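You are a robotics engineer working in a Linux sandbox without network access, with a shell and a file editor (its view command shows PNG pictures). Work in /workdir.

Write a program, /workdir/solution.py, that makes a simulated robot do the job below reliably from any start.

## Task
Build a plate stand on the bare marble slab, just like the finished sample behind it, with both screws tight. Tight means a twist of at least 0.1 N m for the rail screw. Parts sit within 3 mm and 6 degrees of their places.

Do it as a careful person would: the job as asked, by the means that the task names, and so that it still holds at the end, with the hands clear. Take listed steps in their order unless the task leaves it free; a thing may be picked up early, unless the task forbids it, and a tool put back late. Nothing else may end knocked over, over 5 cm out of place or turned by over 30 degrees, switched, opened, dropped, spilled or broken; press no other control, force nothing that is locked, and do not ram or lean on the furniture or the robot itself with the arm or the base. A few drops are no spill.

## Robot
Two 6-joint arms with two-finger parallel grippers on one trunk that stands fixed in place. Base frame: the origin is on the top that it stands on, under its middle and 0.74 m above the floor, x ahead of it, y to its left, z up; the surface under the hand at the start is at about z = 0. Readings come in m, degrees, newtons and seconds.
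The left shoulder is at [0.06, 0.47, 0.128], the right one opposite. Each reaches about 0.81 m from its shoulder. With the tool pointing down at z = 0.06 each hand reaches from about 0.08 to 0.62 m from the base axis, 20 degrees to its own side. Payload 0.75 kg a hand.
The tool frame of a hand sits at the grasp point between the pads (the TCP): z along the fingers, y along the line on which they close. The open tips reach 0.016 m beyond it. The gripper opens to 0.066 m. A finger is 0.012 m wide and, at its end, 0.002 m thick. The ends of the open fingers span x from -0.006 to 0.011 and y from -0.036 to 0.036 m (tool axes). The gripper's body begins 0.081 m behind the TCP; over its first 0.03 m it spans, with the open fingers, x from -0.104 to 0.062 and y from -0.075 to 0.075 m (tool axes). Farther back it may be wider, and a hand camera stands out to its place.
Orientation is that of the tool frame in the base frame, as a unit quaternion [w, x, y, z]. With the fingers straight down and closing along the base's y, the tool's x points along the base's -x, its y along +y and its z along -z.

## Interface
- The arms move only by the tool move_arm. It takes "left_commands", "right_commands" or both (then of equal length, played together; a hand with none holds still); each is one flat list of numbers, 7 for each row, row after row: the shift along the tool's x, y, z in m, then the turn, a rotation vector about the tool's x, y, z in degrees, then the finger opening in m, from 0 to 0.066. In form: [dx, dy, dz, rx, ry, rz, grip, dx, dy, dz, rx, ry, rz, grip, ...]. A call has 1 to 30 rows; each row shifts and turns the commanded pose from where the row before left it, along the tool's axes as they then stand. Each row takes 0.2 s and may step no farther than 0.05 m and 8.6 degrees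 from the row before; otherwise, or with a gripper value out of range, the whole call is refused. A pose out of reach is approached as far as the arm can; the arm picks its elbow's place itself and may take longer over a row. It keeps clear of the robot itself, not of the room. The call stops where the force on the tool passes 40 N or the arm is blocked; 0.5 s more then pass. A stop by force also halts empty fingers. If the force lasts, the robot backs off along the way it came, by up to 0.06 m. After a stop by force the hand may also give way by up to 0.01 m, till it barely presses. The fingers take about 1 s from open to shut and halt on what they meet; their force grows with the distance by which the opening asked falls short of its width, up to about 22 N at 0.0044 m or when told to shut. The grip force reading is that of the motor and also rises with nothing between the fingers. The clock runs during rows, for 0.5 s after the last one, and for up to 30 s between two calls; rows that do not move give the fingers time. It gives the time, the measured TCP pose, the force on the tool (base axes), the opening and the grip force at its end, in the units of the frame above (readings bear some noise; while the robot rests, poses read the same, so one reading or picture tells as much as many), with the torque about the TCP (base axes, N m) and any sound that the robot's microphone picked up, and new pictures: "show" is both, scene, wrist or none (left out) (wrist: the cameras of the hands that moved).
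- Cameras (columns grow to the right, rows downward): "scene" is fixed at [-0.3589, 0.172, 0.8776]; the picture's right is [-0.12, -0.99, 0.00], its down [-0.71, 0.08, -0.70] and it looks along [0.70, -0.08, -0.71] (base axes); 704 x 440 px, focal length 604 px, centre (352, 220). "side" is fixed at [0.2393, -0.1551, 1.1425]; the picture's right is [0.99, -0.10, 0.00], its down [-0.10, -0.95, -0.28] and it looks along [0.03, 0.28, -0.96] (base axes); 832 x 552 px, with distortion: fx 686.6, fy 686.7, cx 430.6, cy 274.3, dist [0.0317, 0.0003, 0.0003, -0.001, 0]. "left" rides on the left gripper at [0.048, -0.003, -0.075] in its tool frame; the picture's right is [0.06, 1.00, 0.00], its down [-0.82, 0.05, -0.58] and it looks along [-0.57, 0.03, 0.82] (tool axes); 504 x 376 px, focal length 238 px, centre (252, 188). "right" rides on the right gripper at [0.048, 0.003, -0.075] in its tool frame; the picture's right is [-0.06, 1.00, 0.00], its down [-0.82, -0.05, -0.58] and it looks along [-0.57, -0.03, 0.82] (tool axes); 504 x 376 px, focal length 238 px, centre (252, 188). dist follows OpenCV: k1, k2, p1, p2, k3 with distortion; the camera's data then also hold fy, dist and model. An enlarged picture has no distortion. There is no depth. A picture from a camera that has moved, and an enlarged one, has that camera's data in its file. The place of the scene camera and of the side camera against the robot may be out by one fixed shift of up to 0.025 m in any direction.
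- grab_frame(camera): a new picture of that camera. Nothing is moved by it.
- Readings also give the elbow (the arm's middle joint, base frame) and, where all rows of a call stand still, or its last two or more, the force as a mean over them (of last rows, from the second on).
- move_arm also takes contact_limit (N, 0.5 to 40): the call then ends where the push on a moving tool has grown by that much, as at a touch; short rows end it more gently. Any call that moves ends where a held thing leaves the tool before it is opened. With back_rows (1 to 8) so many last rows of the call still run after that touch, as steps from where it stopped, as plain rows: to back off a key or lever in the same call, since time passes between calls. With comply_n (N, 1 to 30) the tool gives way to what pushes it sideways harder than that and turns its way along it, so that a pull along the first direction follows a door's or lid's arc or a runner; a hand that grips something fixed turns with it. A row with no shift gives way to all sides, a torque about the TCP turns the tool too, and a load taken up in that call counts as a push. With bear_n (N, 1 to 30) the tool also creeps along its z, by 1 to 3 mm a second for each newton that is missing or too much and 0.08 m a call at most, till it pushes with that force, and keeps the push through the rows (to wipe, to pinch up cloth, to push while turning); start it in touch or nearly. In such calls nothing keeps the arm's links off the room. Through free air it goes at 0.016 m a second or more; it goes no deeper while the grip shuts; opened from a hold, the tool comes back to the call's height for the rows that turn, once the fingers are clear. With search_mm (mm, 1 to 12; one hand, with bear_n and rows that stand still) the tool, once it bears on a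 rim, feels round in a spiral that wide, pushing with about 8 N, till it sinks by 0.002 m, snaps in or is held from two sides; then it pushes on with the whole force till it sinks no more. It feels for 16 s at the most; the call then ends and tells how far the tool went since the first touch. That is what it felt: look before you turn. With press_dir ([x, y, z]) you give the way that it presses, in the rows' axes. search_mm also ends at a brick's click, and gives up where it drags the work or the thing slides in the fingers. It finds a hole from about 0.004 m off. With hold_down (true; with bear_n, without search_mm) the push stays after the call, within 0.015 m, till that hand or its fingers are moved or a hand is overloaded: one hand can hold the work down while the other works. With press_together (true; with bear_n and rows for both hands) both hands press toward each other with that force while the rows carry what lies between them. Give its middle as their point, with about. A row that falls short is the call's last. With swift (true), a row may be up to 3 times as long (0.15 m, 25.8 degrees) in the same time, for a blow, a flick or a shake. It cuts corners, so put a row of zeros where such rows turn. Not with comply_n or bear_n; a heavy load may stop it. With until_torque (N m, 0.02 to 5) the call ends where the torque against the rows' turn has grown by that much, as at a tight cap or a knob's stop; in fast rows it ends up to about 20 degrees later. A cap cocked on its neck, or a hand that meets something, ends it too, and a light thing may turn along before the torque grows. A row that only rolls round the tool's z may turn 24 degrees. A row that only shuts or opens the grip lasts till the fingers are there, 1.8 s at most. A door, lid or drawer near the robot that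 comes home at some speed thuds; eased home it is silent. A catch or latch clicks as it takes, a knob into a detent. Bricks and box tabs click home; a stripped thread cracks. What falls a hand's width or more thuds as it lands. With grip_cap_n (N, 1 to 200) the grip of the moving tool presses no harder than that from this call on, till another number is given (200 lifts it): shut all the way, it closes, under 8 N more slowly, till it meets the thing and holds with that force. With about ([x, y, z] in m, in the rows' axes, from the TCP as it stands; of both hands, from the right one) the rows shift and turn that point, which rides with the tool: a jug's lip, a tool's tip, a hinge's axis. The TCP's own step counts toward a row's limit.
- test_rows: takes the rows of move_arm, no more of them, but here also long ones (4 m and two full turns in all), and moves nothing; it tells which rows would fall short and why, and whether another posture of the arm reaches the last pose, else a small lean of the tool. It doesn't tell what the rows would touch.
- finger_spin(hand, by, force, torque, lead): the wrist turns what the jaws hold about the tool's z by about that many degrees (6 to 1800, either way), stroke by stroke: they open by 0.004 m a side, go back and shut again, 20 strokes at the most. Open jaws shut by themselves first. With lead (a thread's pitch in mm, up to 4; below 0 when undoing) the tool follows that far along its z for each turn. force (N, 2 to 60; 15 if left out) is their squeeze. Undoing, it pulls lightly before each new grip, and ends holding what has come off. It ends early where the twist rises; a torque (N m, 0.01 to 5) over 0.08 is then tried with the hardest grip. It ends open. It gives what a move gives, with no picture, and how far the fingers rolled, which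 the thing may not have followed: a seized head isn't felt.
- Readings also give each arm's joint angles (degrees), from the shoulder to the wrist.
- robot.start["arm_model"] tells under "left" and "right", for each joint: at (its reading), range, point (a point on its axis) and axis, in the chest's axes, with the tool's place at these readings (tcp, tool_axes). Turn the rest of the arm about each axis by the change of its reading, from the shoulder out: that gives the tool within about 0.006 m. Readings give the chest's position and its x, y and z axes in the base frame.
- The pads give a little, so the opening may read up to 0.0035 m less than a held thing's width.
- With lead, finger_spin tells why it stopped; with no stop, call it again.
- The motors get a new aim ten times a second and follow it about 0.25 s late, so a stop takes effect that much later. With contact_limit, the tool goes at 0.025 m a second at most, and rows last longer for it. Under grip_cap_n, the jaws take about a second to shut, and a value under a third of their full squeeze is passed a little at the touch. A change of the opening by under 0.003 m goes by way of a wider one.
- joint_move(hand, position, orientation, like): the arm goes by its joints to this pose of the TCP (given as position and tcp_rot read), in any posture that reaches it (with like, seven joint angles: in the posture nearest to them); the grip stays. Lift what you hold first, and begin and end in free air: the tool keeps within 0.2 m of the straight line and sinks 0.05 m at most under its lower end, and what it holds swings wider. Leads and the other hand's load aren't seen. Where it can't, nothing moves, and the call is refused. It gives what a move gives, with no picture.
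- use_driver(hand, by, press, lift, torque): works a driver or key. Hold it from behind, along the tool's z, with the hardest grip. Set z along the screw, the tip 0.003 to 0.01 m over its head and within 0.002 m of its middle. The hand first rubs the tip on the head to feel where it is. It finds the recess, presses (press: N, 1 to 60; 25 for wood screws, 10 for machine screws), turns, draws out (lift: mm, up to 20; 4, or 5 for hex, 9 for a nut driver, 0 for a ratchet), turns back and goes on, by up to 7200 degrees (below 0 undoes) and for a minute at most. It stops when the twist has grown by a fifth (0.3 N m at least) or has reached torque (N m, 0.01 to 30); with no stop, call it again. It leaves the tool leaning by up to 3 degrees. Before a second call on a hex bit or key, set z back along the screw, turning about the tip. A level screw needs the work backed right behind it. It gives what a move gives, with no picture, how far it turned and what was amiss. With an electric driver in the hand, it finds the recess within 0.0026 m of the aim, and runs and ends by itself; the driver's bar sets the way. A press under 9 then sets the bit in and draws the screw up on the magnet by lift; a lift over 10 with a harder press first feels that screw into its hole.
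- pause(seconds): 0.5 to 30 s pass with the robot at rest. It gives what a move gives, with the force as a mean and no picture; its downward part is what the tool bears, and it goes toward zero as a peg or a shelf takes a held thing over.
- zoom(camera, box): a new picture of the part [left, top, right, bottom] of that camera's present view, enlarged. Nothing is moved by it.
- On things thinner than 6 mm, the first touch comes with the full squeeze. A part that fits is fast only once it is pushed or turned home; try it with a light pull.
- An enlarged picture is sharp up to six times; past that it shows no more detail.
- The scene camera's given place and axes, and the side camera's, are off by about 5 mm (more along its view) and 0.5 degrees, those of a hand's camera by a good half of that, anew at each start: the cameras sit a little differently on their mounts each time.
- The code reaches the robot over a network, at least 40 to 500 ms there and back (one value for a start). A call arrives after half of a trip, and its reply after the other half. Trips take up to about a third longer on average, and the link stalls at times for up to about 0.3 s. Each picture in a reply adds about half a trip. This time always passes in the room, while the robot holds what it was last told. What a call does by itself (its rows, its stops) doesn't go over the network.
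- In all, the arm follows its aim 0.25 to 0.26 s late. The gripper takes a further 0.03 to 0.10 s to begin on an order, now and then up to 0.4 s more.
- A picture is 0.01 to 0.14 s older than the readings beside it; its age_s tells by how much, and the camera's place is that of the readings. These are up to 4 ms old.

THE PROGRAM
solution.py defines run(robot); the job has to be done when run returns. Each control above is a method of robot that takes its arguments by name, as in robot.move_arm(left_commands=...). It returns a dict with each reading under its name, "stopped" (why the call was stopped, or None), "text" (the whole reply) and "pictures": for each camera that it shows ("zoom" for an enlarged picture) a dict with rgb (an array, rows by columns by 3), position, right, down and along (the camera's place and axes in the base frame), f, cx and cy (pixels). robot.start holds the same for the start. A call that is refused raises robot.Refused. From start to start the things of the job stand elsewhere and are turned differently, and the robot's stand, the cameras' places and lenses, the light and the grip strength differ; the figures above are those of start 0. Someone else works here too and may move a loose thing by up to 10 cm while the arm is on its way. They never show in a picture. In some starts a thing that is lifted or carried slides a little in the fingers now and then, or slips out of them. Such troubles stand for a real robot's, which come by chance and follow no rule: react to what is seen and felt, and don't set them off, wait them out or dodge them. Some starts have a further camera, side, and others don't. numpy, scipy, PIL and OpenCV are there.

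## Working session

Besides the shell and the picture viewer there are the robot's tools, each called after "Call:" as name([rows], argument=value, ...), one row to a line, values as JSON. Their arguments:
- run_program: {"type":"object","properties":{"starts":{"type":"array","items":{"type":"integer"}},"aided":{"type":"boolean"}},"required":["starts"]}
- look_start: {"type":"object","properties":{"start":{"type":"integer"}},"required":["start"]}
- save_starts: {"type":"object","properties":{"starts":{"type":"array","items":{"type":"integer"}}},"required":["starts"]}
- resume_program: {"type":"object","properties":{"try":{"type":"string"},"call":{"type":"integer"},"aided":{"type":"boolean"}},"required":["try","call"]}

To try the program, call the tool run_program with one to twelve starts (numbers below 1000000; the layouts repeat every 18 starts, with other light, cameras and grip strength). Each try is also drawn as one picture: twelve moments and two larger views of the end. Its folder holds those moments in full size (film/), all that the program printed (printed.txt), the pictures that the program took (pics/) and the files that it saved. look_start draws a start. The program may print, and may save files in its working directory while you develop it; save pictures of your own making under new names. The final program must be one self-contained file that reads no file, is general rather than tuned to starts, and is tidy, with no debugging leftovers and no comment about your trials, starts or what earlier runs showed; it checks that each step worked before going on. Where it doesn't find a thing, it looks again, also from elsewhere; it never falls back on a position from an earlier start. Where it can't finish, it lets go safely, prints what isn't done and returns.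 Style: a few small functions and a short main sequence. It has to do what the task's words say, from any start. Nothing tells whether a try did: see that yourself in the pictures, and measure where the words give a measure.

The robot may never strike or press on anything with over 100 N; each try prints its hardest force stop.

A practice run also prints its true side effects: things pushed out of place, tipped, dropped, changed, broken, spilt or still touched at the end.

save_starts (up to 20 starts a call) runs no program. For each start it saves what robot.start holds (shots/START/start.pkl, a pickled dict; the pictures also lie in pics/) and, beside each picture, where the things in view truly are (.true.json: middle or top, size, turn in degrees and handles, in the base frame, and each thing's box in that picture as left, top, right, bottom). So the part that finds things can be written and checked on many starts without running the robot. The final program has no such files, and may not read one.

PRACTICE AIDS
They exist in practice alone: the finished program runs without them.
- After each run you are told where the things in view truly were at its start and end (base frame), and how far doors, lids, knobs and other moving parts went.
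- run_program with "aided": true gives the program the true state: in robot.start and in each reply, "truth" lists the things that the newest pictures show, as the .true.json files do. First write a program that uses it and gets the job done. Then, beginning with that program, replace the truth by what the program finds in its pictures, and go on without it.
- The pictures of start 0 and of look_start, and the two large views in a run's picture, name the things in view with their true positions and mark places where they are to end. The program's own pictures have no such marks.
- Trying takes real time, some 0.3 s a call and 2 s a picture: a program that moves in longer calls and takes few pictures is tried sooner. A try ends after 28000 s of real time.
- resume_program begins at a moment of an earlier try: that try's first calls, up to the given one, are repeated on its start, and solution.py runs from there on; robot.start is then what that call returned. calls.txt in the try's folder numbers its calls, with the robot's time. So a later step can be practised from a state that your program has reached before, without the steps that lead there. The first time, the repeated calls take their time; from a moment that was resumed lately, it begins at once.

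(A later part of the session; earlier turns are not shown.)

```bash
cd /workdir; cat src/a_base.py src/f_parts.py
```

```text
"""Builds the plate stand with the left arm, guided by that hand's camera."""
from contextlib import suppress
from copy import copy
from itertools import product
from types import SimpleNamespace

import cv2
import numpy as np
from numpy.linalg import inv, norm
from scipy.ndimage import map_coordinates
from scipy.optimize import least_squares
from scipy.spatial import cKDTree
from scipy.spatial.transform import Rotation

# Sizes in m. Poses are 4 x 4 matrices; the frame of a part lies in the middle of its underside.
OPEN, PAD, TIP = 0.066, 0.004, 0.016
SLAB = np.array([0.15, 0.31, 0.018])
RAIL = np.array([0.022, 0.23, 0.02])
RAIL_X, RAIL_Y, RAIL_END = (-0.042, 0.042), 0.03, 0.104
PEG_HOLES = np.arange(-2, 3) * 0.038
RING_Y = -0.1213


class Trouble(Exception):
    """A step did not work."""


# ---------------------------------------------------------------- geometry

def pose(position=(0, 0, 0), rotation=np.eye(3)):
    matrix = np.eye(4)
    matrix[:3, :3], matrix[:3, 3] = rotation, position
    return matrix


def shift(x=0.0, y=0.0, z=0.0):
    return pose((x, y, z))


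def turn(axis, angle):
    """A rotation by an angle in radians about axis 0, 1 or 2."""
    i, j = (axis + 1) % 3, (axis + 2) % 3
    matrix = np.eye(4)
    matrix[i, i] = matrix[j, j] = np.cos(angle)
    matrix[j, i], matrix[i, j] = np.sin(angle), -np.sin(angle)
    return matrix


def from_vector(vector):
    return pose(vector[:3], Rotation.from_rotvec(vector[3:]).as_matrix())


def to_vector(matrix):
    return np.r_[matrix[:3, 3], Rotation.from_matrix(matrix[:3, :3]).as_rotvec()]


def apply(matrix, points):
    return np.asarray(points) @ matrix[:3, :3].T + matrix[:3, 3]


def heading(matrix):
    return np.arctan2(matrix[1, 0], matrix[0, 0])


def on_table(x, y, yaw):
    return shift(x, y) @ turn(2, yaw)


def tool_pose(position, yaw, pitch=0.0, roll=0.0):
    """Fingers down, facing yaw, their tips swung that way by pitch (degrees)."""
    yaw, pitch, roll = np.radians([yaw, pitch, roll])
    return pose(position) @ turn(2, yaw) @ turn(1, -pitch) @ turn(0, roll) @ turn(1, np.pi)


# ---------------------------------------------------------------- arm

SHOULDER = np.array([0.06, 0.47, 0.1279])
UPPER_ARM, FOREARM, HAND = np.array([0.05955, 0, 0.3]), 0.3, 0.1998
JOINT_LOW = np.radians([-170, -98, 22, -170, 12, -168])
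JOINT_HIGH = np.radians([170, 66, 172, 170, 121, 168])


def link_frames(q):
    base = pose(SHOULDER) @ turn(2, -q[0])
    upper = base @ turn(1, q[1])
    elbow = upper @ pose(UPPER_ARM) @ turn(1, q[2] - np.pi / 2)
    forearm = elbow @ shift(FOREARM) @ turn(0, -q[3])
    wrist = forearm @ turn(1, q[4])
    tool = wrist @ turn(0, -q[5]) @ shift(HAND) @ turn(1, np.pi / 2)
    return base, upper, elbow, forearm, wrist, tool


def forward(q):
    return link_frames(q)[-1]


def joint_axes(q):
    frames = link_frames(q)
    axes = [sign * f[:3, k] for f, k, sign in zip(frames, (2, 1, 1, 0, 1, 2), (-1, 1, 1, -1, 1, -1))]
    return np.array(axes), np.array([f[:3, 3] for f in frames])


def inverse(tool):
    """The joint angles for a tool pose, or None where it is out of reach."""
    x, y, z = tool[:3, 3] - HAND * tool[:3, 2] - SHOULDER
    span, upper = norm([x, y, z]), norm(UPPER_ARM)
    if not 0.05 < span < upper + FOREARM:
        return None
    crank = np.arctan2(UPPER_ARM[0], UPPER_ARM[2])
    q0 = -np.arctan2(y, x)
    q1 = np.arctan2(np.hypot(x, y), z) - np.arccos((upper**2 + span**2 - FOREARM**2) / (2 * upper * span)) - crank
    q2 = crank + np.pi - np.arccos((upper**2 + FOREARM**2 - span**2) / (2 * upper * FOREARM))
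    w = turn(1, np.pi / 2 - q1 - q2) @ turn(2, q0) @ tool @ turn(1, -np.pi / 2)
    q = np.array([q0, q1, q2, -np.arctan2(w[1, 0], -w[2, 0]), np.arccos(w[0, 0]), -np.arctan2(w[0, 1], w[0, 2])])
    return q if np.all((JOINT_LOW < q) & (q < JOINT_HIGH)) else None


def joint_lag(q, push=0.0):
    """How far each joint hangs behind its aim under gravity and a downward push, and how far more friction holds it."""
    axes, points = joint_axes(q)
    loads = ((7.84, (points[1] + points[2]) / 2, 1), (7.84, (points[2] + points[3]) / 2, 2),
             (8.82, 0.55 * points[3] + 0.45 * points[5], 5), (-push, points[5], 5))
    torque = sum((np.cross(at - points, [0, 0, -weight]) * axes).sum(1) * (np.arange(6) <= last)
                 for weight, at, last in loads)
    sag = -np.radians([0, 0.145, 0.14, 0.5, 0.5, 0]) * torque
    return sag, np.radians([0.2, 0.17 + 0.085 * abs(torque[1]), 0.5, 0.2, 0.3, 0.18])


def read_tool(reply, hand="left"):
    w, x, y, z = reply[hand + "_tcp_rot"]
    return pose(reply[hand + "_position"], Rotation.from_quat([x, y, z, w]).as_matrix())


def read_joints(reply):
    """The joint angles, sharpened by the finer reading of the tool's pose."""
    q = np.radians(np.delete(reply["left_joint angles"], 2))
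    axes, points = joint_axes(q)
    read, reckoned = read_tool(reply), forward(q)
    slopes = np.vstack([np.cross(axes, points[5] - points).T, axes.T, np.eye(6)])
    error = np.r_[read[:3, 3] - reckoned[:3, 3], to_vector(read @ inv(reckoned))[3:], np.zeros(6)]
    weight = 1 / np.repeat([1e-4, 7e-4, 5e-4, 5e-4], 3)
    return q + np.linalg.lstsq(slopes * weight[:, None], error * weight, rcond=None)[0]


def row(start, end, grip):
    step = to_vector(inv(start) @ end)
    return [*map(float, step[:3]), *map(float, np.degrees(step[3:])), float(grip)]


class Arm:
    """The left arm. Its poses are true ones: the readings, corrected by the calibrated joint offsets."""

    def __init__(self, robot):
        self.robot, self.stand, self.offsets, self.grip = robot, np.eye(4), np.zeros(6), OPEN
        self.trim = np.zeros((2, 6))
        self.take(robot.start)
        picture = robot.start["pictures"]["left"]
        axes = Rotation.from_matrix(np.array([picture[k] for k in ("right", "down", "along")]).T)
        self.mount = inv(forward(self.q)) @ pose(picture["position"], axes.as_matrix())
        self.anchor()

    def take(self, reply):
        self.reply, self.q, self.opening = reply, read_joints(reply), reply["left_opening"]

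    def tool_at(self, q):
        return self.stand @ forward(q + self.offsets)

    @property
    def pose(self):
        return self.tool_at(self.q)

    @property
    def roll(self):
        return np.degrees(self.q[5])

    def joints(self, tool):
        q = inverse(inv(self.stand) @ tool)
        if q is None:
            raise Trouble("a pose is out of reach")
        return q - self.offsets

    def rows(self, aims):
        chain = [forward(q) for q in [self.aim, *aims]]
        return [value for a, b in zip(chain, chain[1:]) for value in row(a, b, self.grip)]

    def play(self, aims, **options):
        """Sends the motors through a list of joint aims."""
        for batch in (aims[first:first + 30] for first in range(0, len(aims), 30)):
            self.take(self.robot.move_arm(left_commands=self.rows(batch), **options))
            self.aim = batch[-1]
            if self.reply["stopped"] or "out of reach" in self.reply["text"]:
                self.aim, self.anchored = self.q + joint_lag(self.q)[0], False
                raise Trouble(self.reply["stopped"] or "a pose is out of reach")

    def anchor(self):
        """Tells the motors an absolute aim, here in free air, so that later rows start from a known pose."""
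        self.aim, self.anchored = self.q + joint_lag(self.q)[0], True
        tool = forward(self.aim)
        x, y, z, w = map(float, Rotation.from_matrix(tool[:3, :3]).as_quat())
        self.take(self.robot.joint_move(hand="left", position=tool[:3, 3].tolist(), orientation=[w, x, y, z],
                                        like=self.reply["left_joint angles"]))

    def follow(self, tools, pace=1.0, free=True, push=0.0, **options):
        """Moves through tool poses, making up for sag and friction; what is left over in free air is learned."""
        aims, before, way = [self.aim], self.q, 0
        for q in map(self.joints, tools):
            sag, friction = joint_lag(q, push)
            way = np.clip(way + (q - before) / np.radians(0.1), -1, 1)
            blend = np.array([1 - way, 1 + way]) / 2
            aims.append(q + sag + friction * way + (blend * self.trim).sum(0))
            before = q
        self.play(timed(aims, pace), **options)
        if free and self.anchored:
            self.trim += 0.25 * blend * np.clip(q - self.q, -0.01, 0.01)

    def move(self, tool, pace=1.0, free=True, push=0.0):
        self.follow(straight(self.pose, tool), pace, free, push)

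    def sweep(self, start, end):
        """Poses on the way from one to another, with the joints turning evenly."""
        start, end = self.joints(start), self.joints(end)
        return [self.tool_at(q) for q in np.linspace(start, end, int(np.degrees(abs(end - start).max()) / 3) + 3)]

    def can_reach(self, tools):
        """Whether the robot's own body lets the hand go to the first pose and on through the others."""
        with suppress(Trouble):
            way = self.sweep(self.pose, tools[0])
            aims = [self.joints(tool) for tool in way[1::len(way) // 12 + 1] + list(tools)]
            return "every row is in reach" in self.robot.test_rows(left_commands=self.rows(aims))["text"]
        return False

    def miss(self, tool, point):
        return apply(self.pose, point) - apply(tool, point)

    def hover(self, tool, point):
        """Comes down to a pose, and does so again till a point in the hand is well in line."""
        for count in range(6):
            if count:
                self.move(shift(z=0.008) @ tool, 0.5)
            self.move(tool, 0.3)
            if norm(self.miss(tool, point)[:2]) < 0.0007 + 0.0001 * count:
                return

    def fingers(self, grip):
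        self.grip = grip
        self.play([self.aim] * 2)

    def look(self):
        self.play([self.aim], show="wrist")
        return View(self, self.reply["pictures"]["left"])

    def zoom(self, view, point):
        """A close-up of the part of a view round a point."""
        half = np.array([100, 75])
        middle = np.clip(view.pixels(apply(inv(view.camera), point)), half, view.bright.shape[::-1] - half)
        box = [int(side) for side in np.r_[middle - half, middle + half]]
        return View(self, self.robot.zoom(camera="left", box=box)["pictures"]["zoom"])


def straight(start, end):
    """Poses along the straight line from one pose to another."""
    step = to_vector(inv(start) @ end)
    count = int(max(norm(step[:3]) / 0.02, norm(step[3:]) / 0.1)) + 1
    return [start @ from_vector(step * k / count) for k in range(1, count + 1)]


def timed(aims, pace):
    """Resamples a joint path into rows that start and end gently."""
    tools = [forward(q) for q in aims]
    steps = np.array([to_vector(inv(a) @ b) for a, b in zip(tools, tools[1:])])
    cost = np.maximum(norm(steps[:, :3], axis=1) / 0.042, norm(steps[:, 3:], axis=1) / np.radians(7.2)) / pace
    along = np.r_[0, np.cumsum(cost + 1e-6)]
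    count = int(along[-1]) + 3
    speed = np.minimum(np.minimum(np.arange(1, count + 1), np.arange(count, 0, -1)), 3)
    while along[-1] * speed.max() > speed.sum():
        speed = np.insert(speed, len(speed) // 2, 3)
    marks = np.cumsum(speed) / speed.sum() * along[-1]
    return list(np.array([np.interp(marks, along, joint) for joint in np.array(aims).T]).T)


def park_right_arm(robot):
    """Takes the right hand clear, to its own side. An arm that is overstretched and won't fold is raised there."""
    reply, tool = robot.start, read_tool(robot.start, "right")
    if tool[2, 3] < 0.18:
        reply = robot.move_arm(right_commands=row(tool, shift(z=0.012) @ tool, OPEN) * 8)
    for position, orientation, like in (([0.33, -0.45, 0.26], [0, 0, 1, 0], [0, 0, 0, 90, 0, 90, 0]),
                                        ([0.434, -0.47, 0.545], [0.3827, 0, 0.9239, 0], [0, 15, 0, 4, 0, 116, 0])):
        if reply["right_position"][1] > -0.35:
            reply = robot.joint_move(hand="right", position=position, orientation=orientation, like=like)
    if reply["right_position"][1] > -0.35:
        raise Trouble("the right hand is in the way")


# ---------------------------------------------------------------- taking a part

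IN_HOLE = np.array([0.0008, 0.0008, 0.002, 0.04, 0.04, 0.02])


def sight(part, view, spread=IN_HOLE):
    """Corrects a part's seat on its base from a view."""
    fit = Fit(view, above(part.edges, part.seat, part.base.top), part.pose, spread, (8, 6, 4, 2, 2))
    if fit.share < 0.35:
        raise Trouble(f"the {part.name} is not seen on the {part.base.name}")
    part.settle(part.base, fit.pose)


def locate(bench, part):
    """Corrects the place of a part that is to be taken from a new picture."""
    view = refit(bench, part.root, FLAT, part.root.shifts)
    if part.root is not part and part.name != "screw":
        sight(part, view)


def approach(tool):
    """The poses of the hand that go with a grip: before it, at it and after the lift."""
    return [tool @ shift(z=-NEAR_BY), tool @ shift(z=-NEAR_BY / 2), tool, shift(z=0.03) @ tool]


def placing(bench, part, grip, room):
    """The least awkward way to hold a part at its home with a grip: (strain, turn about its axis)."""
    body, options = hand_points(part.gap), []
    for angle in part.turns:
        tool = part.support.pose @ part.home @ turn(2, angle) @ grip
        others = [tool @ shift(z=-NEAR_BY), shift(z=part.entry + 0.03) @ tool]
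        options.append((strain(room, body, tool, others), angle))
    return min(options)


def choose_grip(bench, part):
    """The turn about its axis and the grip that make both taking and placing a part least awkward."""
    room, body, options = bench.room(without=part), hand_points(part.gap), []
    for rank, grip in enumerate(part.grips):
        later = (placing(bench, part, grip, room)[0] if part.support else 0) + 0.15 * rank
        for spin in part.spins if later < np.inf else ():
            tool = part.pose @ turn(2, spin) @ grip
            options.append((later + part.askew * spin**2 + strain(room, body, tool, approach(tool)), spin, grip))
    for cost, spin, grip in sorted(options, key=lambda option: option[0]):
        if cost < np.inf and bench.arm.can_reach(approach(part.pose @ turn(2, spin) @ grip)):
            return spin, grip
    if part.base is bench.block and not bench.block.pulled:
        pull_block(bench)
        return choose_grip(bench, part)
    raise Trouble("the hand can't get at the " + part.name)


def grasp(bench, part):
    """Closes the fingers on a part, after looking at it from afar and from near by; gives its turn in the grip."""
    arm = bench.arm
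    if not part.root.base:
        survey(bench, [part.root])
    spin, grip = choose_grip(bench, part)

    def tool():
        return part.pose @ turn(2, spin) @ grip

    arm.grip = OPEN
    bench.travel(within_reach(backed_off(tool(), HIGH)), HIGH - 0.02)
    locate(bench, part)
    if norm(arm.pose[:3, 3] - tool()[:3, 3]) > NEAR_BY + 0.025:
        arm.grip = min(OPEN, part.gap + 0.015)
        arm.move(tool() @ shift(z=-NEAR_BY))
        locate(bench, part)
    arm.fingers(part.gap)
    arm.move(tool() @ shift(z=-0.02), 0.6)
    arm.move(tool(), 0.3)
    if norm(arm.miss(tool(), (0, 0, 0))) > 0.0045:
        raise Trouble("the fingers met something beside the " + part.name)
    arm.fingers(0)
    if abs(arm.opening - part.width) > 0.002 + 0.03 * part.width:
        raise Trouble("the fingers missed the " + part.name)
    if part.home is None:
        part.home = levelled(part.pose)
    part.origin, part.grip, part.taken_at = (part.base, part.seat), grip, arm.pose
    part.base, part.seat = arm, pose((inv(arm.pose) @ tool())[:3, 3] * (1, 0, 1)) @ inv(grip)
    return spin


def fetch(bench, part):
    """Takes up a part; gives its turn in the grip. A loose thing that can't be grasped has to be sought anew."""
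    arm = bench.arm
    try:
        spin = grasp(bench, part)
    except Trouble:
        if part.root is not bench.slab:
            part.root.base = None
        raise
    arm.move(shift(z=0.025) @ arm.pose, 0.25, free=False)
    if arm.opening < part.width / 2:
        raise Trouble(f"the {part.name} slipped out")
    return spin


def let_go(arm, part):
    arm.fingers(part.gap)
    arm.move(arm.pose @ shift(z=-0.02), 0.4, free=False)
    arm.grip = min(OPEN, part.gap + 0.015)
    arm.move(arm.pose @ shift(z=0.02 - NEAR_BY))


def pull_block(bench):
    """Makes room for the hand: draws the block, by its last peg, a little away from the shoulder."""
    arm, block, peg = bench.arm, bench.block, bench.pegs[-1]
    block.pulled = True
    grasp(bench, peg)
    way = (block.pose[:3, 3] - SHOULDER) * (1, 1, 0)
    arm.move(pose(0.038 * way / norm(way)) @ arm.pose, 0.2, free=False)
    block.base, (peg.base, peg.seat) = None, peg.origin
    let_go(arm, peg)
    survey(bench, [block])


# ---------------------------------------------------------------- putting it in its place

def inspect(part, view):
    """Finds how a part sits in the fingers, in which it may have swung or slid; tells whether it was seen."""
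    pivot = shift(PAD, 0, part.depth)
    seats = [pivot @ turn(1, angle) @ inv(pivot) @ part.seat @ slide
             for slide in [np.eye(4), *part.slides] for angle in part.likely_swings(view)]
    model = above(part.edges, inv(part.support.pose) @ part.pose, part.support.top)
    fits = [Fit(view, moved(model, seat), view.arm.pose, part.play) for seat in seats]
    best = best_of(fits)
    if fits[best].share > 0.28:
        part.settle(view.arm, fits[best].pose @ seats[best])
    return fits[best].share > 0.28


def lower(arm, part, target):
    """Lowers a part step by step till it is home or meets something; tells whether it has gone in."""
    arm.hover(target(part.entry + 0.005), apply(part.seat, part.foot))
    for step, height in enumerate(np.linspace(part.entry - 0.005, -0.001, int(part.entry / 0.006) + 1)):
        arm.move(target(height), 0.2, free=False)
        if part.swings and step == 0:
            inspect(part, arm.look())
        if part.height > height + (0.005 if step else 0.0028):
            break
    return part.height < part.entry / 2


def spiral(count, step):
    """The count-th of some sideways shifts that lie ever farther round the middle."""
    return turn(2, 2.4 * count) @ shift(step * np.sqrt(max(count - 1, 0))) @ turn(2, -2.4 * count)


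def view_home(bench, part):
    """Looks at the home of a part, from its vantage if it has one, and corrects the place of its support."""
    if part.vantage is not None:
        bench.travel(within_reach(part.support.pose @ part.home @ part.vantage), LOW if bench.held else 0.0)
    return refit(bench, part.support)


def insert(bench, part):
    """Brings the held part into its place, trying a little farther round each time that it lands on the rim."""
    arm, nudge = bench.arm, np.eye(4)
    angle = placing(bench, part, inv(part.seat), bench.room())[1]

    def target(height):
        return part.support.pose @ part.home @ shift(z=height) @ nudge @ turn(2, angle) @ inv(part.seat)

    if part.swings:
        view_home(bench, part)
    bench.travel(target(part.entry + 0.027), LOW)
    for count in range(16):
        view, nudge = refit(bench, part.support), spiral(count, 0.0004)
        if not inspect(part, arm.zoom(view, part.pose[:3, 3]) if part.name == "screw" else view):
            raise Trouble(f"the {part.name} is not seen in the fingers")
        if lower(arm, part, target):
            return
        if part.slender and abs(part.height - part.entry) > 0.002:
            part.seat = part.seat @ shift(z=part.entry - part.height)
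        arm.move(shift(z=0.027) @ arm.pose, 0.4)
    raise Trouble(f"the {part.name} does not go into its place")


def check(bench, part):
    """Looks whether a part is home."""
    if part.vantage is not None:
        bench.arm.grip = OPEN
    sight(part, view_home(bench, part), np.maximum(IN_HOLE, 0.002))
    if norm((part.seat - part.home)[:3, 3]) > 0.003:
        raise Trouble(f"the {part.name} is not home")


def mount(bench, part):
    """Takes a part to its place."""
    if part is not bench.held:
        fetch(bench, part)
    insert(bench, part)
    part.base, part.seat = part.support, part.home
    let_go(bench.arm, part)
    check(bench, part)
    part.placed = True
```

```bash
cd /workdir; cat src/b_vision.py src/c_things.py
```

```text
# ---------------------------------------------------------------- pictures

# How what lies outside an edge differs from the inside: in brightness, in red over blue, in strength of colour.
LIGHT, WARM, VIVID = np.eye(3)
DARK, COLD, OTHER = -LIGHT, -WARM, np.zeros(3)
AREA, CELL = (-0.08, -0.2, 0.7, 0.68), 0.002
FINGER_HULL = np.array([(x, y, z) for xs, ys, z in (((-0.002, 0.011), (-0.0005, 0.003), 0.016),
                                                   ((0.022,), (0.001, 0.09), -0.042),
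                                                   ((-0.025,), (0.001, 0.09), -0.07)) for x in xs for y in ys])


class View:
    """A picture of the hand's camera: its brightness, warmth and colour, and what the fingers leave clear."""

    def __init__(self, arm, picture):
        self.arm, self.q, self.f = arm, arm.q, picture["f"]
        self.centre = np.array([picture["cx"], picture["cy"]]) - 0.5
        light = cv2.GaussianBlur((np.float32(picture["rgb"]) / 255) ** 2.2, (0, 0), 0.7)
        self.bright, self.warm = light.mean(2), light[..., 0] - light[..., 2]
        self.vivid = self.warm / (self.bright + 0.01)
        self.clear = cv2.erode(np.ones(self.bright.shape, np.uint8), np.ones((5, 5)), borderValue=0)
        finger = FINGER_HULL + [0, arm.opening / 2, 0]
        self.clear = self.without(apply(arm.pose, finger * [1, side, 1]) for side in (-1, 1)).clear

    def without(self, bodies):
        """The same view, with all blanked out that these bodies of points may hide."""
        view, hidden = copy(self), np.zeros_like(self.clear)
        for points in (apply(inv(self.camera), body) for body in bodies):
            if (points[:, 2] > 0).any():
                cv2.fillConvexPoly(hidden, cv2.convexHull(np.int32(self.pixels(points))), 1)
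        view.clear = self.clear & (1 - cv2.dilate(hidden, np.ones((5, 5))))
        return view

    @property
    def camera(self):
        return self.arm.tool_at(self.q) @ self.arm.mount

    def pixels(self, points):
        return points[..., :2] / np.maximum(points[..., 2:], 0.002) * self.f + self.centre


def edge(points, along, outward, outside):
    """Edge samples: place, direction, outward direction, and how the outside differs from the inside."""
    return np.hstack([np.broadcast_to(part, (len(points), np.shape(part)[-1]))
                      for part in (points, along, outward, outside)])


def line(start, end, outward, outside, step=0.004):
    way = np.subtract(end, start)
    count = max(2, int(norm(way) / step))
    return edge(start + (np.arange(count)[:, None] + 0.5) / count * way, way / norm(way), outward, outside)


def circle(centre, radius, outside, count=16):
    angle = np.arange(count) * 2 * np.pi / count
    outward = np.c_[np.cos(angle), np.sin(angle), 0 * angle]
    return edge(centre + radius * outward, np.cross([0, 0, 1], outward), outward, outside)


def facing(edges, eye, sign=1):
    """The samples on the side toward the eye, or with sign -1 away from it."""
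    sight = eye - edges[:, :3]
    return edges[sign * (sight * edges[:, 6:9]).sum(1) > 0]


def rectangle(size, z, outside):
    a, b = size[0] / 2, size[1] / 2
    return np.vstack([line((-a, s * b, z), (a, s * b, z), (0, s, 0), outside) for s in (-1, 1)]
                     + [line((s * a, -b, z), (s * a, b, z), (s, 0, 0), outside) for s in (-1, 1)])


def cylinder(eye, radius, low, high, outside, bevel=0.0, step=0.003):
    """The outline of an upright cylinder, as the eye sees it."""
    angle = np.arctan2(eye[1], eye[0]) + np.array([-1, 1]) * np.arccos(min(radius / norm(eye[:2]), 1))
    sides = [line(radius * n + (0, 0, low + bevel), radius * n + (0, 0, high - bevel), n, outside, step)
             for n in np.c_[np.cos(angle), np.sin(angle), [0, 0]]]
    count = max(24, int(6 * radius / step))
    ends = [facing(circle((0, 0, z), radius - bevel / 4, outside, count), eye, sign * np.sign(eye[2] - z))
            for z, sign in ((low + 0.4 * bevel, 1), (high - 0.4 * bevel, -1))]
    return np.vstack(sides + ends)


def lathed(eye, profile, low, high, outside, step=0.002):
    """The outline, between two heights, of an upright body with a profile (heights, radii), as the eye sees it."""
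    z = np.repeat(np.arange(low + step / 2, high, step), 2)
    radius, above_it, below_it = (np.interp(z + offset, *profile) for offset in (0, step / 2, -step / 2))
    slope = (above_it - below_it) / step
    cosine = (radius + slope * (eye[2] - z)) / norm(eye[:2])
    angle = np.arctan2(eye[1], eye[0]) + np.arccos(np.clip(cosine, -1, 1)) * (-1) ** np.arange(len(z))
    points = np.c_[radius * np.cos(angle), radius * np.sin(angle), z]
    outward = np.c_[np.cos(angle), np.sin(angle), -slope]
    along = np.cross(outward, eye - points)
    return edge(points, along / norm(along, axis=1, keepdims=True), outward, outside)[abs(cosine) < 1]


def unhidden(edges, eye, profile):
    """The samples that a lathed body doesn't hide itself."""
    rays = edges[:, None, :3] + np.linspace(0.01, 0.8, 60)[:, None] * (eye - edges[:, None, :3])
    depth = np.interp(rays[..., 2], *profile, left=0, right=0) - norm(rays[..., :2], axis=2)
    return edges[depth.max(1) < 0.0002]


def moved(model, place):
    """An edge model that stands at a place in another frame."""
    def edges(eye):
        samples = model(apply(inv(place), eye))
        return edge(apply(place, samples[:, :3]), samples[:, 3:6] @ place[:3, :3].T,
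                    samples[:, 6:9] @ place[:3, :3].T, samples[:, 9:])
    return edges


def above(model, place, z):
    """What is left of an edge model that stands at a place, above the level z there."""
    def edges(eye):
        samples = model(eye)
        return samples[apply(place, samples[:, :3])[:, 2] > z + 0.001]
    return edges


def find_edges(view, placed, edges, reach):
    """Looks for each edge sample across its direction, within reach pixels."""
    at = view.pixels(apply(placed, edges[:, :3]))
    along, outward = (view.pixels(apply(placed, edges[:, :3] + 1e-4 * edges[:, k:k + 3])) - at for k in (3, 6))
    normal = along[:, ::-1] * [1, -1] / (norm(along, axis=1, keepdims=True) + 1e-9)
    normal *= np.sign((normal * outward).sum(1, keepdims=True))
    offsets = np.arange(-reach - 1, reach + 1.01, 0.5)
    probes = (at[:, None] + offsets[:, None] * normal[:, None]).transpose(2, 0, 1)[::-1]
    clear = map_coordinates(view.clear, probes, order=0) > 0
    levels = np.array([map_coordinates(channel, probes, order=1) for channel in (view.bright, view.warm, view.vivid)])
    levels[:2] /= levels[0].mean(1, keepdims=True) + 0.01
    steps = (levels[..., 2:] - levels[..., :-2]) * (clear[:, 2:] & clear[:, :-2])
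    slope = np.where(edges[:, 9:].any(1, keepdims=True), (edges.T[9:, :, None] * steps).sum(0), norm(steps[:2], axis=0))
    best = np.argmax(slope[:, 1:-1] * np.exp(-0.5 * (offsets[2:-2] / reach) ** 2), axis=1) + 1
    before, peak, after = (slope[np.arange(len(best)), best + k] for k in (-1, 0, 1))
    visible = clear[:, len(offsets) // 2]
    found = visible & (peak > 0.06) & (peak >= np.maximum(before, after)) & (before * after != 0)
    offset = offsets[best + 1] + 0.25 * (before - after) / np.minimum(before - 2 * peak + after, -1e-9)
    return visible, found, at + offset[:, None] * normal, normal


class Fit:
    """The pose of an edge model in a view, fitted from a guess that is good to spread (m and radians)."""

    def __init__(self, view, model, guess, spread, reaches=(8, 5, 3, 2, 2)):
        origin, prior = inv(view.camera) @ guess, np.diag(1 / np.square([*spread, 0.2]))
        self.view, self.placed, glare = view, origin, 0.0
        for reach in reaches:
            edges = model(inv(self.placed)[:3, 3])
            visible, found, seen, normal = find_edges(view, self.placed, edges, reach)
            points, side, seen, normal = edges[found, :3], np.sign(edges[found, 9:].sum(1)), seen[found], normal[found]
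            for scale in np.maximum(reach / np.array([2, 4, 6]), 0.4):
                local = apply(self.placed, points)
                error = ((view.pixels(local) - seen) * normal).sum(1) + glare * side
                pull = np.c_[normal, -(normal * local[:, :2]).sum(1) / local[:, 2]] * view.f / local[:, 2:]
                pull = pull @ self.placed[:3, :3]
                slopes = np.c_[pull, np.cross(points, pull), side]
                weight = 0.5 / (scale * (1 + (error / scale) ** 2)) ** 2
                stiffness = slopes.T @ (slopes * weight[:, None]) + prior
                push = slopes.T @ (weight * error) + prior @ [*to_vector(inv(origin) @ self.placed), glare]
                step = -np.linalg.solve(stiffness, push)
                self.placed, glare = self.placed @ from_vector(step[:6]), glare + step[6]
        self.doubt = inv(stiffness)[:6, :6]
        self.count, self.visible = (abs(error) < 1).sum(), visible.sum()
        self.share = self.count / max(self.visible, 1)

    @property
    def pose(self):
        return self.view.camera @ self.placed


def best_of(fits):
    """Which of some fits is the best; the first is the one expected, and has the benefit of the doubt."""
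    return np.argmax([fit.count * fit.share * (1.15 if fit is fits[0] else 1) for fit in fits])


def plan(view, channel, z, area, cell, frame=np.eye(4)):
    """A picture redrawn as a map of the level z over area (x0, y0, x1, y1), and where that map is valid."""
    to_camera = inv(view.camera) @ frame @ np.array([[cell, 0, area[0]], [0, cell, area[1]], [0, 0, z], [0, 0, 1]])
    lens = np.array([[view.f, 0, view.centre[0]], [0, view.f, view.centre[1]], [0, 0, 1]])
    size = tuple(int(round((area[k + 2] - area[k]) / cell)) for k in (0, 1))
    drawn, valid = (cv2.warpPerspective(np.float32(layer), lens @ to_camera[:3], size,
                                        flags=cv2.INTER_LINEAR | cv2.WARP_INVERSE_MAP)
                    for layer in (channel, view.clear))
    return drawn, np.float32(valid > 0.99)


def correlate(image, kernel):
    return cv2.filter2D(image, -1, np.float32(kernel), borderType=cv2.BORDER_CONSTANT)


def kernel_grid(radius, cell, yaw):
    """The coordinates, in the frame of a part turned by yaw, of the cells round it."""
    y, x = np.mgrid[-int(radius / cell):int(radius / cell) + 1, -int(radius / cell):int(radius / cell) + 1] * cell
    return x * np.cos(yaw) + y * np.sin(yaw), y * np.cos(yaw) - x * np.sin(yaw)


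def patch_mean(drawn, valid, patch):
    """At each place of a map, its mean under a patch, and the share of the patch that is valid."""
    cover = correlate(valid, patch / patch.sum())
    return correlate(drawn * valid, patch / patch.sum()) / np.maximum(cover, 0.3), cover


def peaks(scores, yaws, area, cell, count, apart):
    """The best places in a stack of score maps, one map for each yaw: (score, pose)."""
    best, which, found = np.max(scores, 0), np.argmax(scores, 0), []
    for _ in range(count):
        j, i = np.unravel_index(np.argmax(best), best.shape)
        found.append((best[j, i], on_table(area[0] + i * cell, area[1] + j * cell, yaws[which[j, i]])))
        cv2.circle(best, (int(i), int(j)), int(apart / cell), -9, -1)
    return found


def spot_map(views, z, radius, outside):
    """How much each place on the level z looks like a disc that differs so from what is round it."""
    x, y = kernel_grid(radius + 0.006, CELL, 0)
    distance, sector = np.hypot(x, y), np.round(np.arctan2(y, x) / (np.pi / 4)) % 4
    around = abs(distance - radius - 0.003) < 0.0025
    patches = [distance < radius - 0.0005] + [around & (sector == k) for k in range(4)]
    total, weights = 0, 0.05
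    for view in views:
        channel = outside[0] * np.log(view.bright + 0.01) + outside[2] * view.vivid
        drawn, valid = plan(view, channel, z, AREA, CELL)
        means, seen = np.moveaxis([patch_mean(drawn, valid, patch) for patch in patches], 1, 0)
        weight = np.clip(2 * seen.min(0) - 0.8, 0, 1)
        contrast = 0.75 * means[1:].min(0) + 0.25 * means[1:].mean(0) - means[0]
        total, weights = total + weight * np.tanh(2 * contrast), weights + weight
    return np.float32(total / weights)


def spot(views, marks, yaws, count=6):
    """Likely poses of a thing that shows as discs: (x, y, z, radius, outside)."""
    marks = [(*mark[:4], tuple(mark[4])) for mark in marks]
    maps = {kind: spot_map(views, *kind) for kind in {mark[2:] for mark in marks}}
    scores = []
    for yaw in yaws:
        steps = apply(turn(2, yaw), [(*mark[:2], 0) for mark in marks])[:, :2] / CELL
        layers = [cv2.warpAffine(maps[mark[2:]], np.c_[np.eye(2), -step], maps[mark[2:]].shape[::-1])
                  for mark, step in zip(marks, steps)]
        scores.append(np.mean(layers, 0) - 0.5 * np.std(layers, 0))
    return peaks(scores, yaws, AREA, CELL, count, 0.012)


# ---------------------------------------------------------------- things

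TABLE = SimpleNamespace(pose=np.eye(4), top=0.0)
ALL_ROUND = np.radians(np.arange(-180, 180, 15))


def cloud(low, high, step=0.005):
    """Points on the faces of a box."""
    sides = [np.linspace(a, b, int((b - a) / step) + 2) for a, b in zip(low, high)]
    points = np.stack(np.meshgrid(*sides), -1).reshape(-1, 3)
    return points[((points == low) | (points == high)).any(1)]


def solid(size, step=0.005):
    return cloud(np.multiply(size, (-0.5, -0.5, 0)), np.multiply(size, (0.5, 0.5, 1)), step)


def post(radius, height):
    rim = circle((0, 0, 0), radius, OTHER, int(radius / 0.001) + 3)[:, :3]
    return np.vstack([rim + (0, 0, z) for z in np.linspace(0, height, int(height / 0.005) + 2)])


def grip_at(point, pitch, depth=0.0):
    """A pose of the tool in a part's frame, facing its -y, that has the point between the pads."""
    return tool_pose(point, -90, pitch) @ shift(-PAD, 0, -depth)


class Thing:
    """Something to be seen and kept clear of. Its seat is its pose on its base: a thing, the arm or the table."""
    base = seat = None
    sure, shifts = 0.45, []

    @property
    def pose(self):
        return self.base.pose @ self.seat

    @property
    def root(self):
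        return self.base.root if isinstance(self.base, Thing) else self

    def settle(self, base, place):
        self.base, self.seat = base, inv(base.pose) @ place


class Slab(Thing):
    name, top, points = "slab", SLAB[2], solid(SLAB, 0.01)

    def edges(self, eye):
        ring = [facing(circle((0, RING_Y, z), radius, (LIGHT / 2 + COLD) * way, 32), eye, way * side)
                for radius, way in ((0.029, 1), (0.026, -1)) for z, side in ((self.top, 1), (0.025, -1))]
        inserts = [circle((x, RAIL_Y + RAIL_END, self.top), 0.0052, LIGHT + COLD / 2) for x in RAIL_X]
        return np.vstack([rectangle(SLAB, self.top, DARK), *ring, *inserts])


class Block(Thing):
    """The block that the pegs and screws stand in at first."""
    name, top, points = "block", 0.0215, cloud((-0.042, -0.13, 0), (0.042, 0.095, 0.022))
    yaws, shifts, pulled = np.radians(np.arange(0, 360, 2)), [shift(-0.005), shift(0.005)], False

    def __init__(self):
        self.slots = []

    def stock(self, part, x, y):
        part.base, part.seat = self, shift(x, y, 0.006)
        self.slots.append((part, part.seat))
        return part

    @property
    def marks(self):
        return [(*slot[:2, 3], part.length + slot[2, 3] - 0.001, part.radius, part.surround) if part.base is self
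                else (*slot[:2, 3], self.top, part.shank, LIGHT) for part, slot in self.slots]

    def edges(self, eye):
        return np.vstack([moved(above(part.edges, slot, self.top), slot)(eye) if part.base is self
                          else circle((*slot[:2, 3], self.top), part.shank + 0.0007, LIGHT)
                          for part, slot in self.slots])


class Part(Thing):
    """A part of the stand. Its foot meets the rim of its place at the height entry over its home on its support."""
    spins, turns, askew, depth, slides = ALL_ROUND, ALL_ROUND, 0, 0.0, []
    foot, swings, slender, vantage, placed = (0, 0, 0), False, False, None, False
    play = np.array([0.003, 0.0003, 0.003, 0.005, 0.05, 0.005])

    def __init__(self, support, home):
        self.support, self.home = support, home

    @property
    def height(self):
        return apply(inv(self.support.pose @ self.home) @ self.pose, self.foot)[2]

    def likely_swings(self, view):
        """The angles by which it may have swung between the pads."""
        return 0, 0.07, -0.07, 0.15, -0.15


class Beaker(Part):
    name, width, gap, entry, sure = "beaker", 0.0487, OPEN, 0.008, 0.2
    points, yaws, slides = post(0.025, 0.085), [0], [shift(z=z) for z in (-0.01, -0.005, 0.005)]
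    grips = [grip_at((0, 0, z), pitch) for z, pitch in ((0.05, 32), (0.05, 42), (0.06, 20))]
    marks = [(0, 0, z, 0.025, VIVID) for z in (0.085, 0.04, 0.001)]

    def edges(self, eye):
        wall = cylinder(eye, 0.0245, 0, 0.085, LIGHT / 2 + WARM, 0.0015)
        return np.vstack([wall[wall[:, 2] < 0.083], facing(circle((0, 0, 0.085), 0.025, DARK, 40), eye),
                          facing(circle((0, 0, 0.085), 0.025, OTHER, 40), eye, -1),
                          circle((0, 0, 0.085), 0.0218, LIGHT, 40)])


class Rail(Part):
    name, width, gap, entry, top = "rail", 0.0216, 0.033, 0.014, RAIL[2]
    points, foot, swings, vantage = solid(RAIL), (0, -RAIL_END, 0), True, tool_pose((0, 0.085, 0.125), -90, 5)
    spins, turns, yaws = (0, np.pi), (0,), np.radians(np.arange(0, 180, 2))
    shifts = slides = [shift(y=y) for y in (-0.038, -0.006, 0.006, 0.038)]
    grips = [grip_at((0, y, 0.021 + abs(pitch) / 15000), pitch)
             for y in (0, 0.02, -0.02, 0.04, -0.04) for pitch in (12, 0, 25, -12, 40)]
    holes = [(y, 0.00515) for y in PEG_HOLES] + [(y, 0.0033) for y in (-RAIL_END, RAIL_END)]
    marks = [(0, y, RAIL[2], radius, LIGHT) for y, radius in holes]

    def edges(self, eye):
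        return np.vstack([rectangle(RAIL, self.top, COLD + DARK / 2),
                          *(circle((0, y, self.top), radius, LIGHT) for y, radius in self.holes)])


class Screw(Part):
    name, width, gap, entry, depth = "screw", 0.0098, 0.022, 0.022, 0.012
    length, radius, shank, surround, travel, tight = 0.032, 0.0055, 0.003, VIVID, 0.006, False
    points, turns, vantage = post(0.0055, 0.032), (0,), tool_pose((0, 0, 0.062), -90)
    slender, play = True, np.array([0.0007, 0.0004, 0.0007, 0.03, 0.05, 0.005])
    grips = [grip_at((0, 0, 0.03), pitch, 0.012) for pitch in (0, 15, -15, 30)]

    def edges(self, eye):
        shank = cylinder(eye, 0.0031, 0, 0.028, VIVID + WARM, 0.0008, 0.001)
        shank = shank[shank[:, 2] < 0.028 - self.radius * (eye[2] - 0.028) / norm(eye[:2])]
        head = cylinder(eye, self.radius, 0.028, self.length, VIVID, 0.0008, 0.001)
        return shank if isinstance(self.base, Arm) else np.vstack([shank, head])

    def likely_swings(self, view):
        """Its shank shows as a grey bar in front of the rail; where that bar ends tells the angle."""
        (x, y, z), cell = self.seat[:3, 3], 0.00025
        strip = (0.001, y - 0.0015, 0.021, y + 0.0015)
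        warm, vivid = (plan(view, layer, z, strip, cell, view.arm.pose)[0].mean(0) for layer in (view.warm, view.vivid))
        end = strip[0] + cell * np.argmax(vivid > (vivid[0] + vivid[np.argmax(warm)]) / 2)
        return [(end - 0.9 * self.shank - x) / (z - self.depth)]


class Peg(Part):
    name, width, gap, entry = "peg", 0.0086, 0.024, 0.015
    radius, shank, surround = 0.005, 0.005, DARK
    slender, play = True, np.array([0.0007, 0.0003, 0.0007, 0.005, 0.05, 0.005])

    def __init__(self, support, home, length):
        super().__init__(support, home)
        self.length, self.points = length, post(self.radius, length)
        self.grips = [grip_at((0, 0, length - 0.015), pitch) for pitch in (25, 12, 0, 35, -15)]

    def edges(self, eye):
        return cylinder(eye, self.radius, 0, self.length, OTHER, 0.002)


class Driver(Part):
    """The screwdriver. Its frame lies on the table under the place where it is gripped; axis is that of its tip."""
    name, width, gap, sure, hold, depth = "screwdriver", 0.0325, 0.055, 0.4, 0.16, 0.007
    profile = np.array([(0, 1), (4, 2.5), (99, 2.5), (99.6, 7.1), (101.6, 9.9), (106.6, 13.1), (112.6, 13.5),
                        (123, 12.2), (135, 14.1), (150, 16.2), (195.7, 16.4), (200.7, 14.6), (204, 9.8),
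                        (205.5, 0)]).T / 1000
    axis = shift(0, -hold, 0.005) @ turn(0, 0.061 - np.pi / 2)
    centre = shift(y=-0.05)
    points = apply(axis, np.vstack([post(0.003, 0.1), post(0.0155, 0.105) + (0, 0, 0.1)]))
    spins, askew, yaws = np.radians(np.arange(-30, 31, 5)), 1000, np.radians(np.arange(0, 360, 4))
    grips = [grip_at((0, 0, 0.015), pitch, 0.007) for pitch in (44, 35)]
    marks = [(0, 0.031, 0.017, 0.016, DARK - VIVID / 2), (0, -0.051, 0.015, 0.013, DARK - VIVID / 2),
             (0, -0.016, 0.017, 0.016, LIGHT + VIVID)]

    @property
    def tip(self):
        return apply(self.seat, self.axis[:3, 3])

    @property
    def middle(self):
        return apply(self.seat @ self.axis, (0, 0, self.hold))

    @property
    def slid(self):
        """How far it has slid out of the fingers."""
        return norm(self.tip - (0, 0, self.depth)) - self.hold

    def point_at(self, tip):
        """Notes that it has turned in the fingers, so that its tip is here."""
        old, new = (way / norm(way) for way in (self.tip - self.middle, tip - self.middle))
        turned = from_vector([*tip, *np.cross(old, new) / np.sinc(np.arccos(min(old @ new, 1)) / np.pi)])
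        self.seat = turned @ pose(-self.tip) @ self.seat

    def outline(self, eye):
        yellow = DARK + COLD
        bands = [lathed(eye, self.profile, *band) for band in (
            (0, 0.013, LIGHT, 0.001), (0.016, 0.098, VIVID), (0.1, 0.127, yellow, 0.001), (0.13, 0.187, VIVID),
            (0.19, 0.2055, yellow, 0.001))]
        for z, way, outside in ((0.0145, -1, DARK), (0.128, 1, yellow), (0.1887, -1, yellow)):
            ring = facing(circle((0, 0, z), np.interp(z, *self.profile), outside, 32), eye)
            bands.append(edge(ring[:, :3], ring[:, 3:6], (0, 0, way), outside))
        return unhidden(np.vstack(bands), eye, self.profile)

    def edges(self, eye):
        return moved(self.outline, self.axis)(eye)
```

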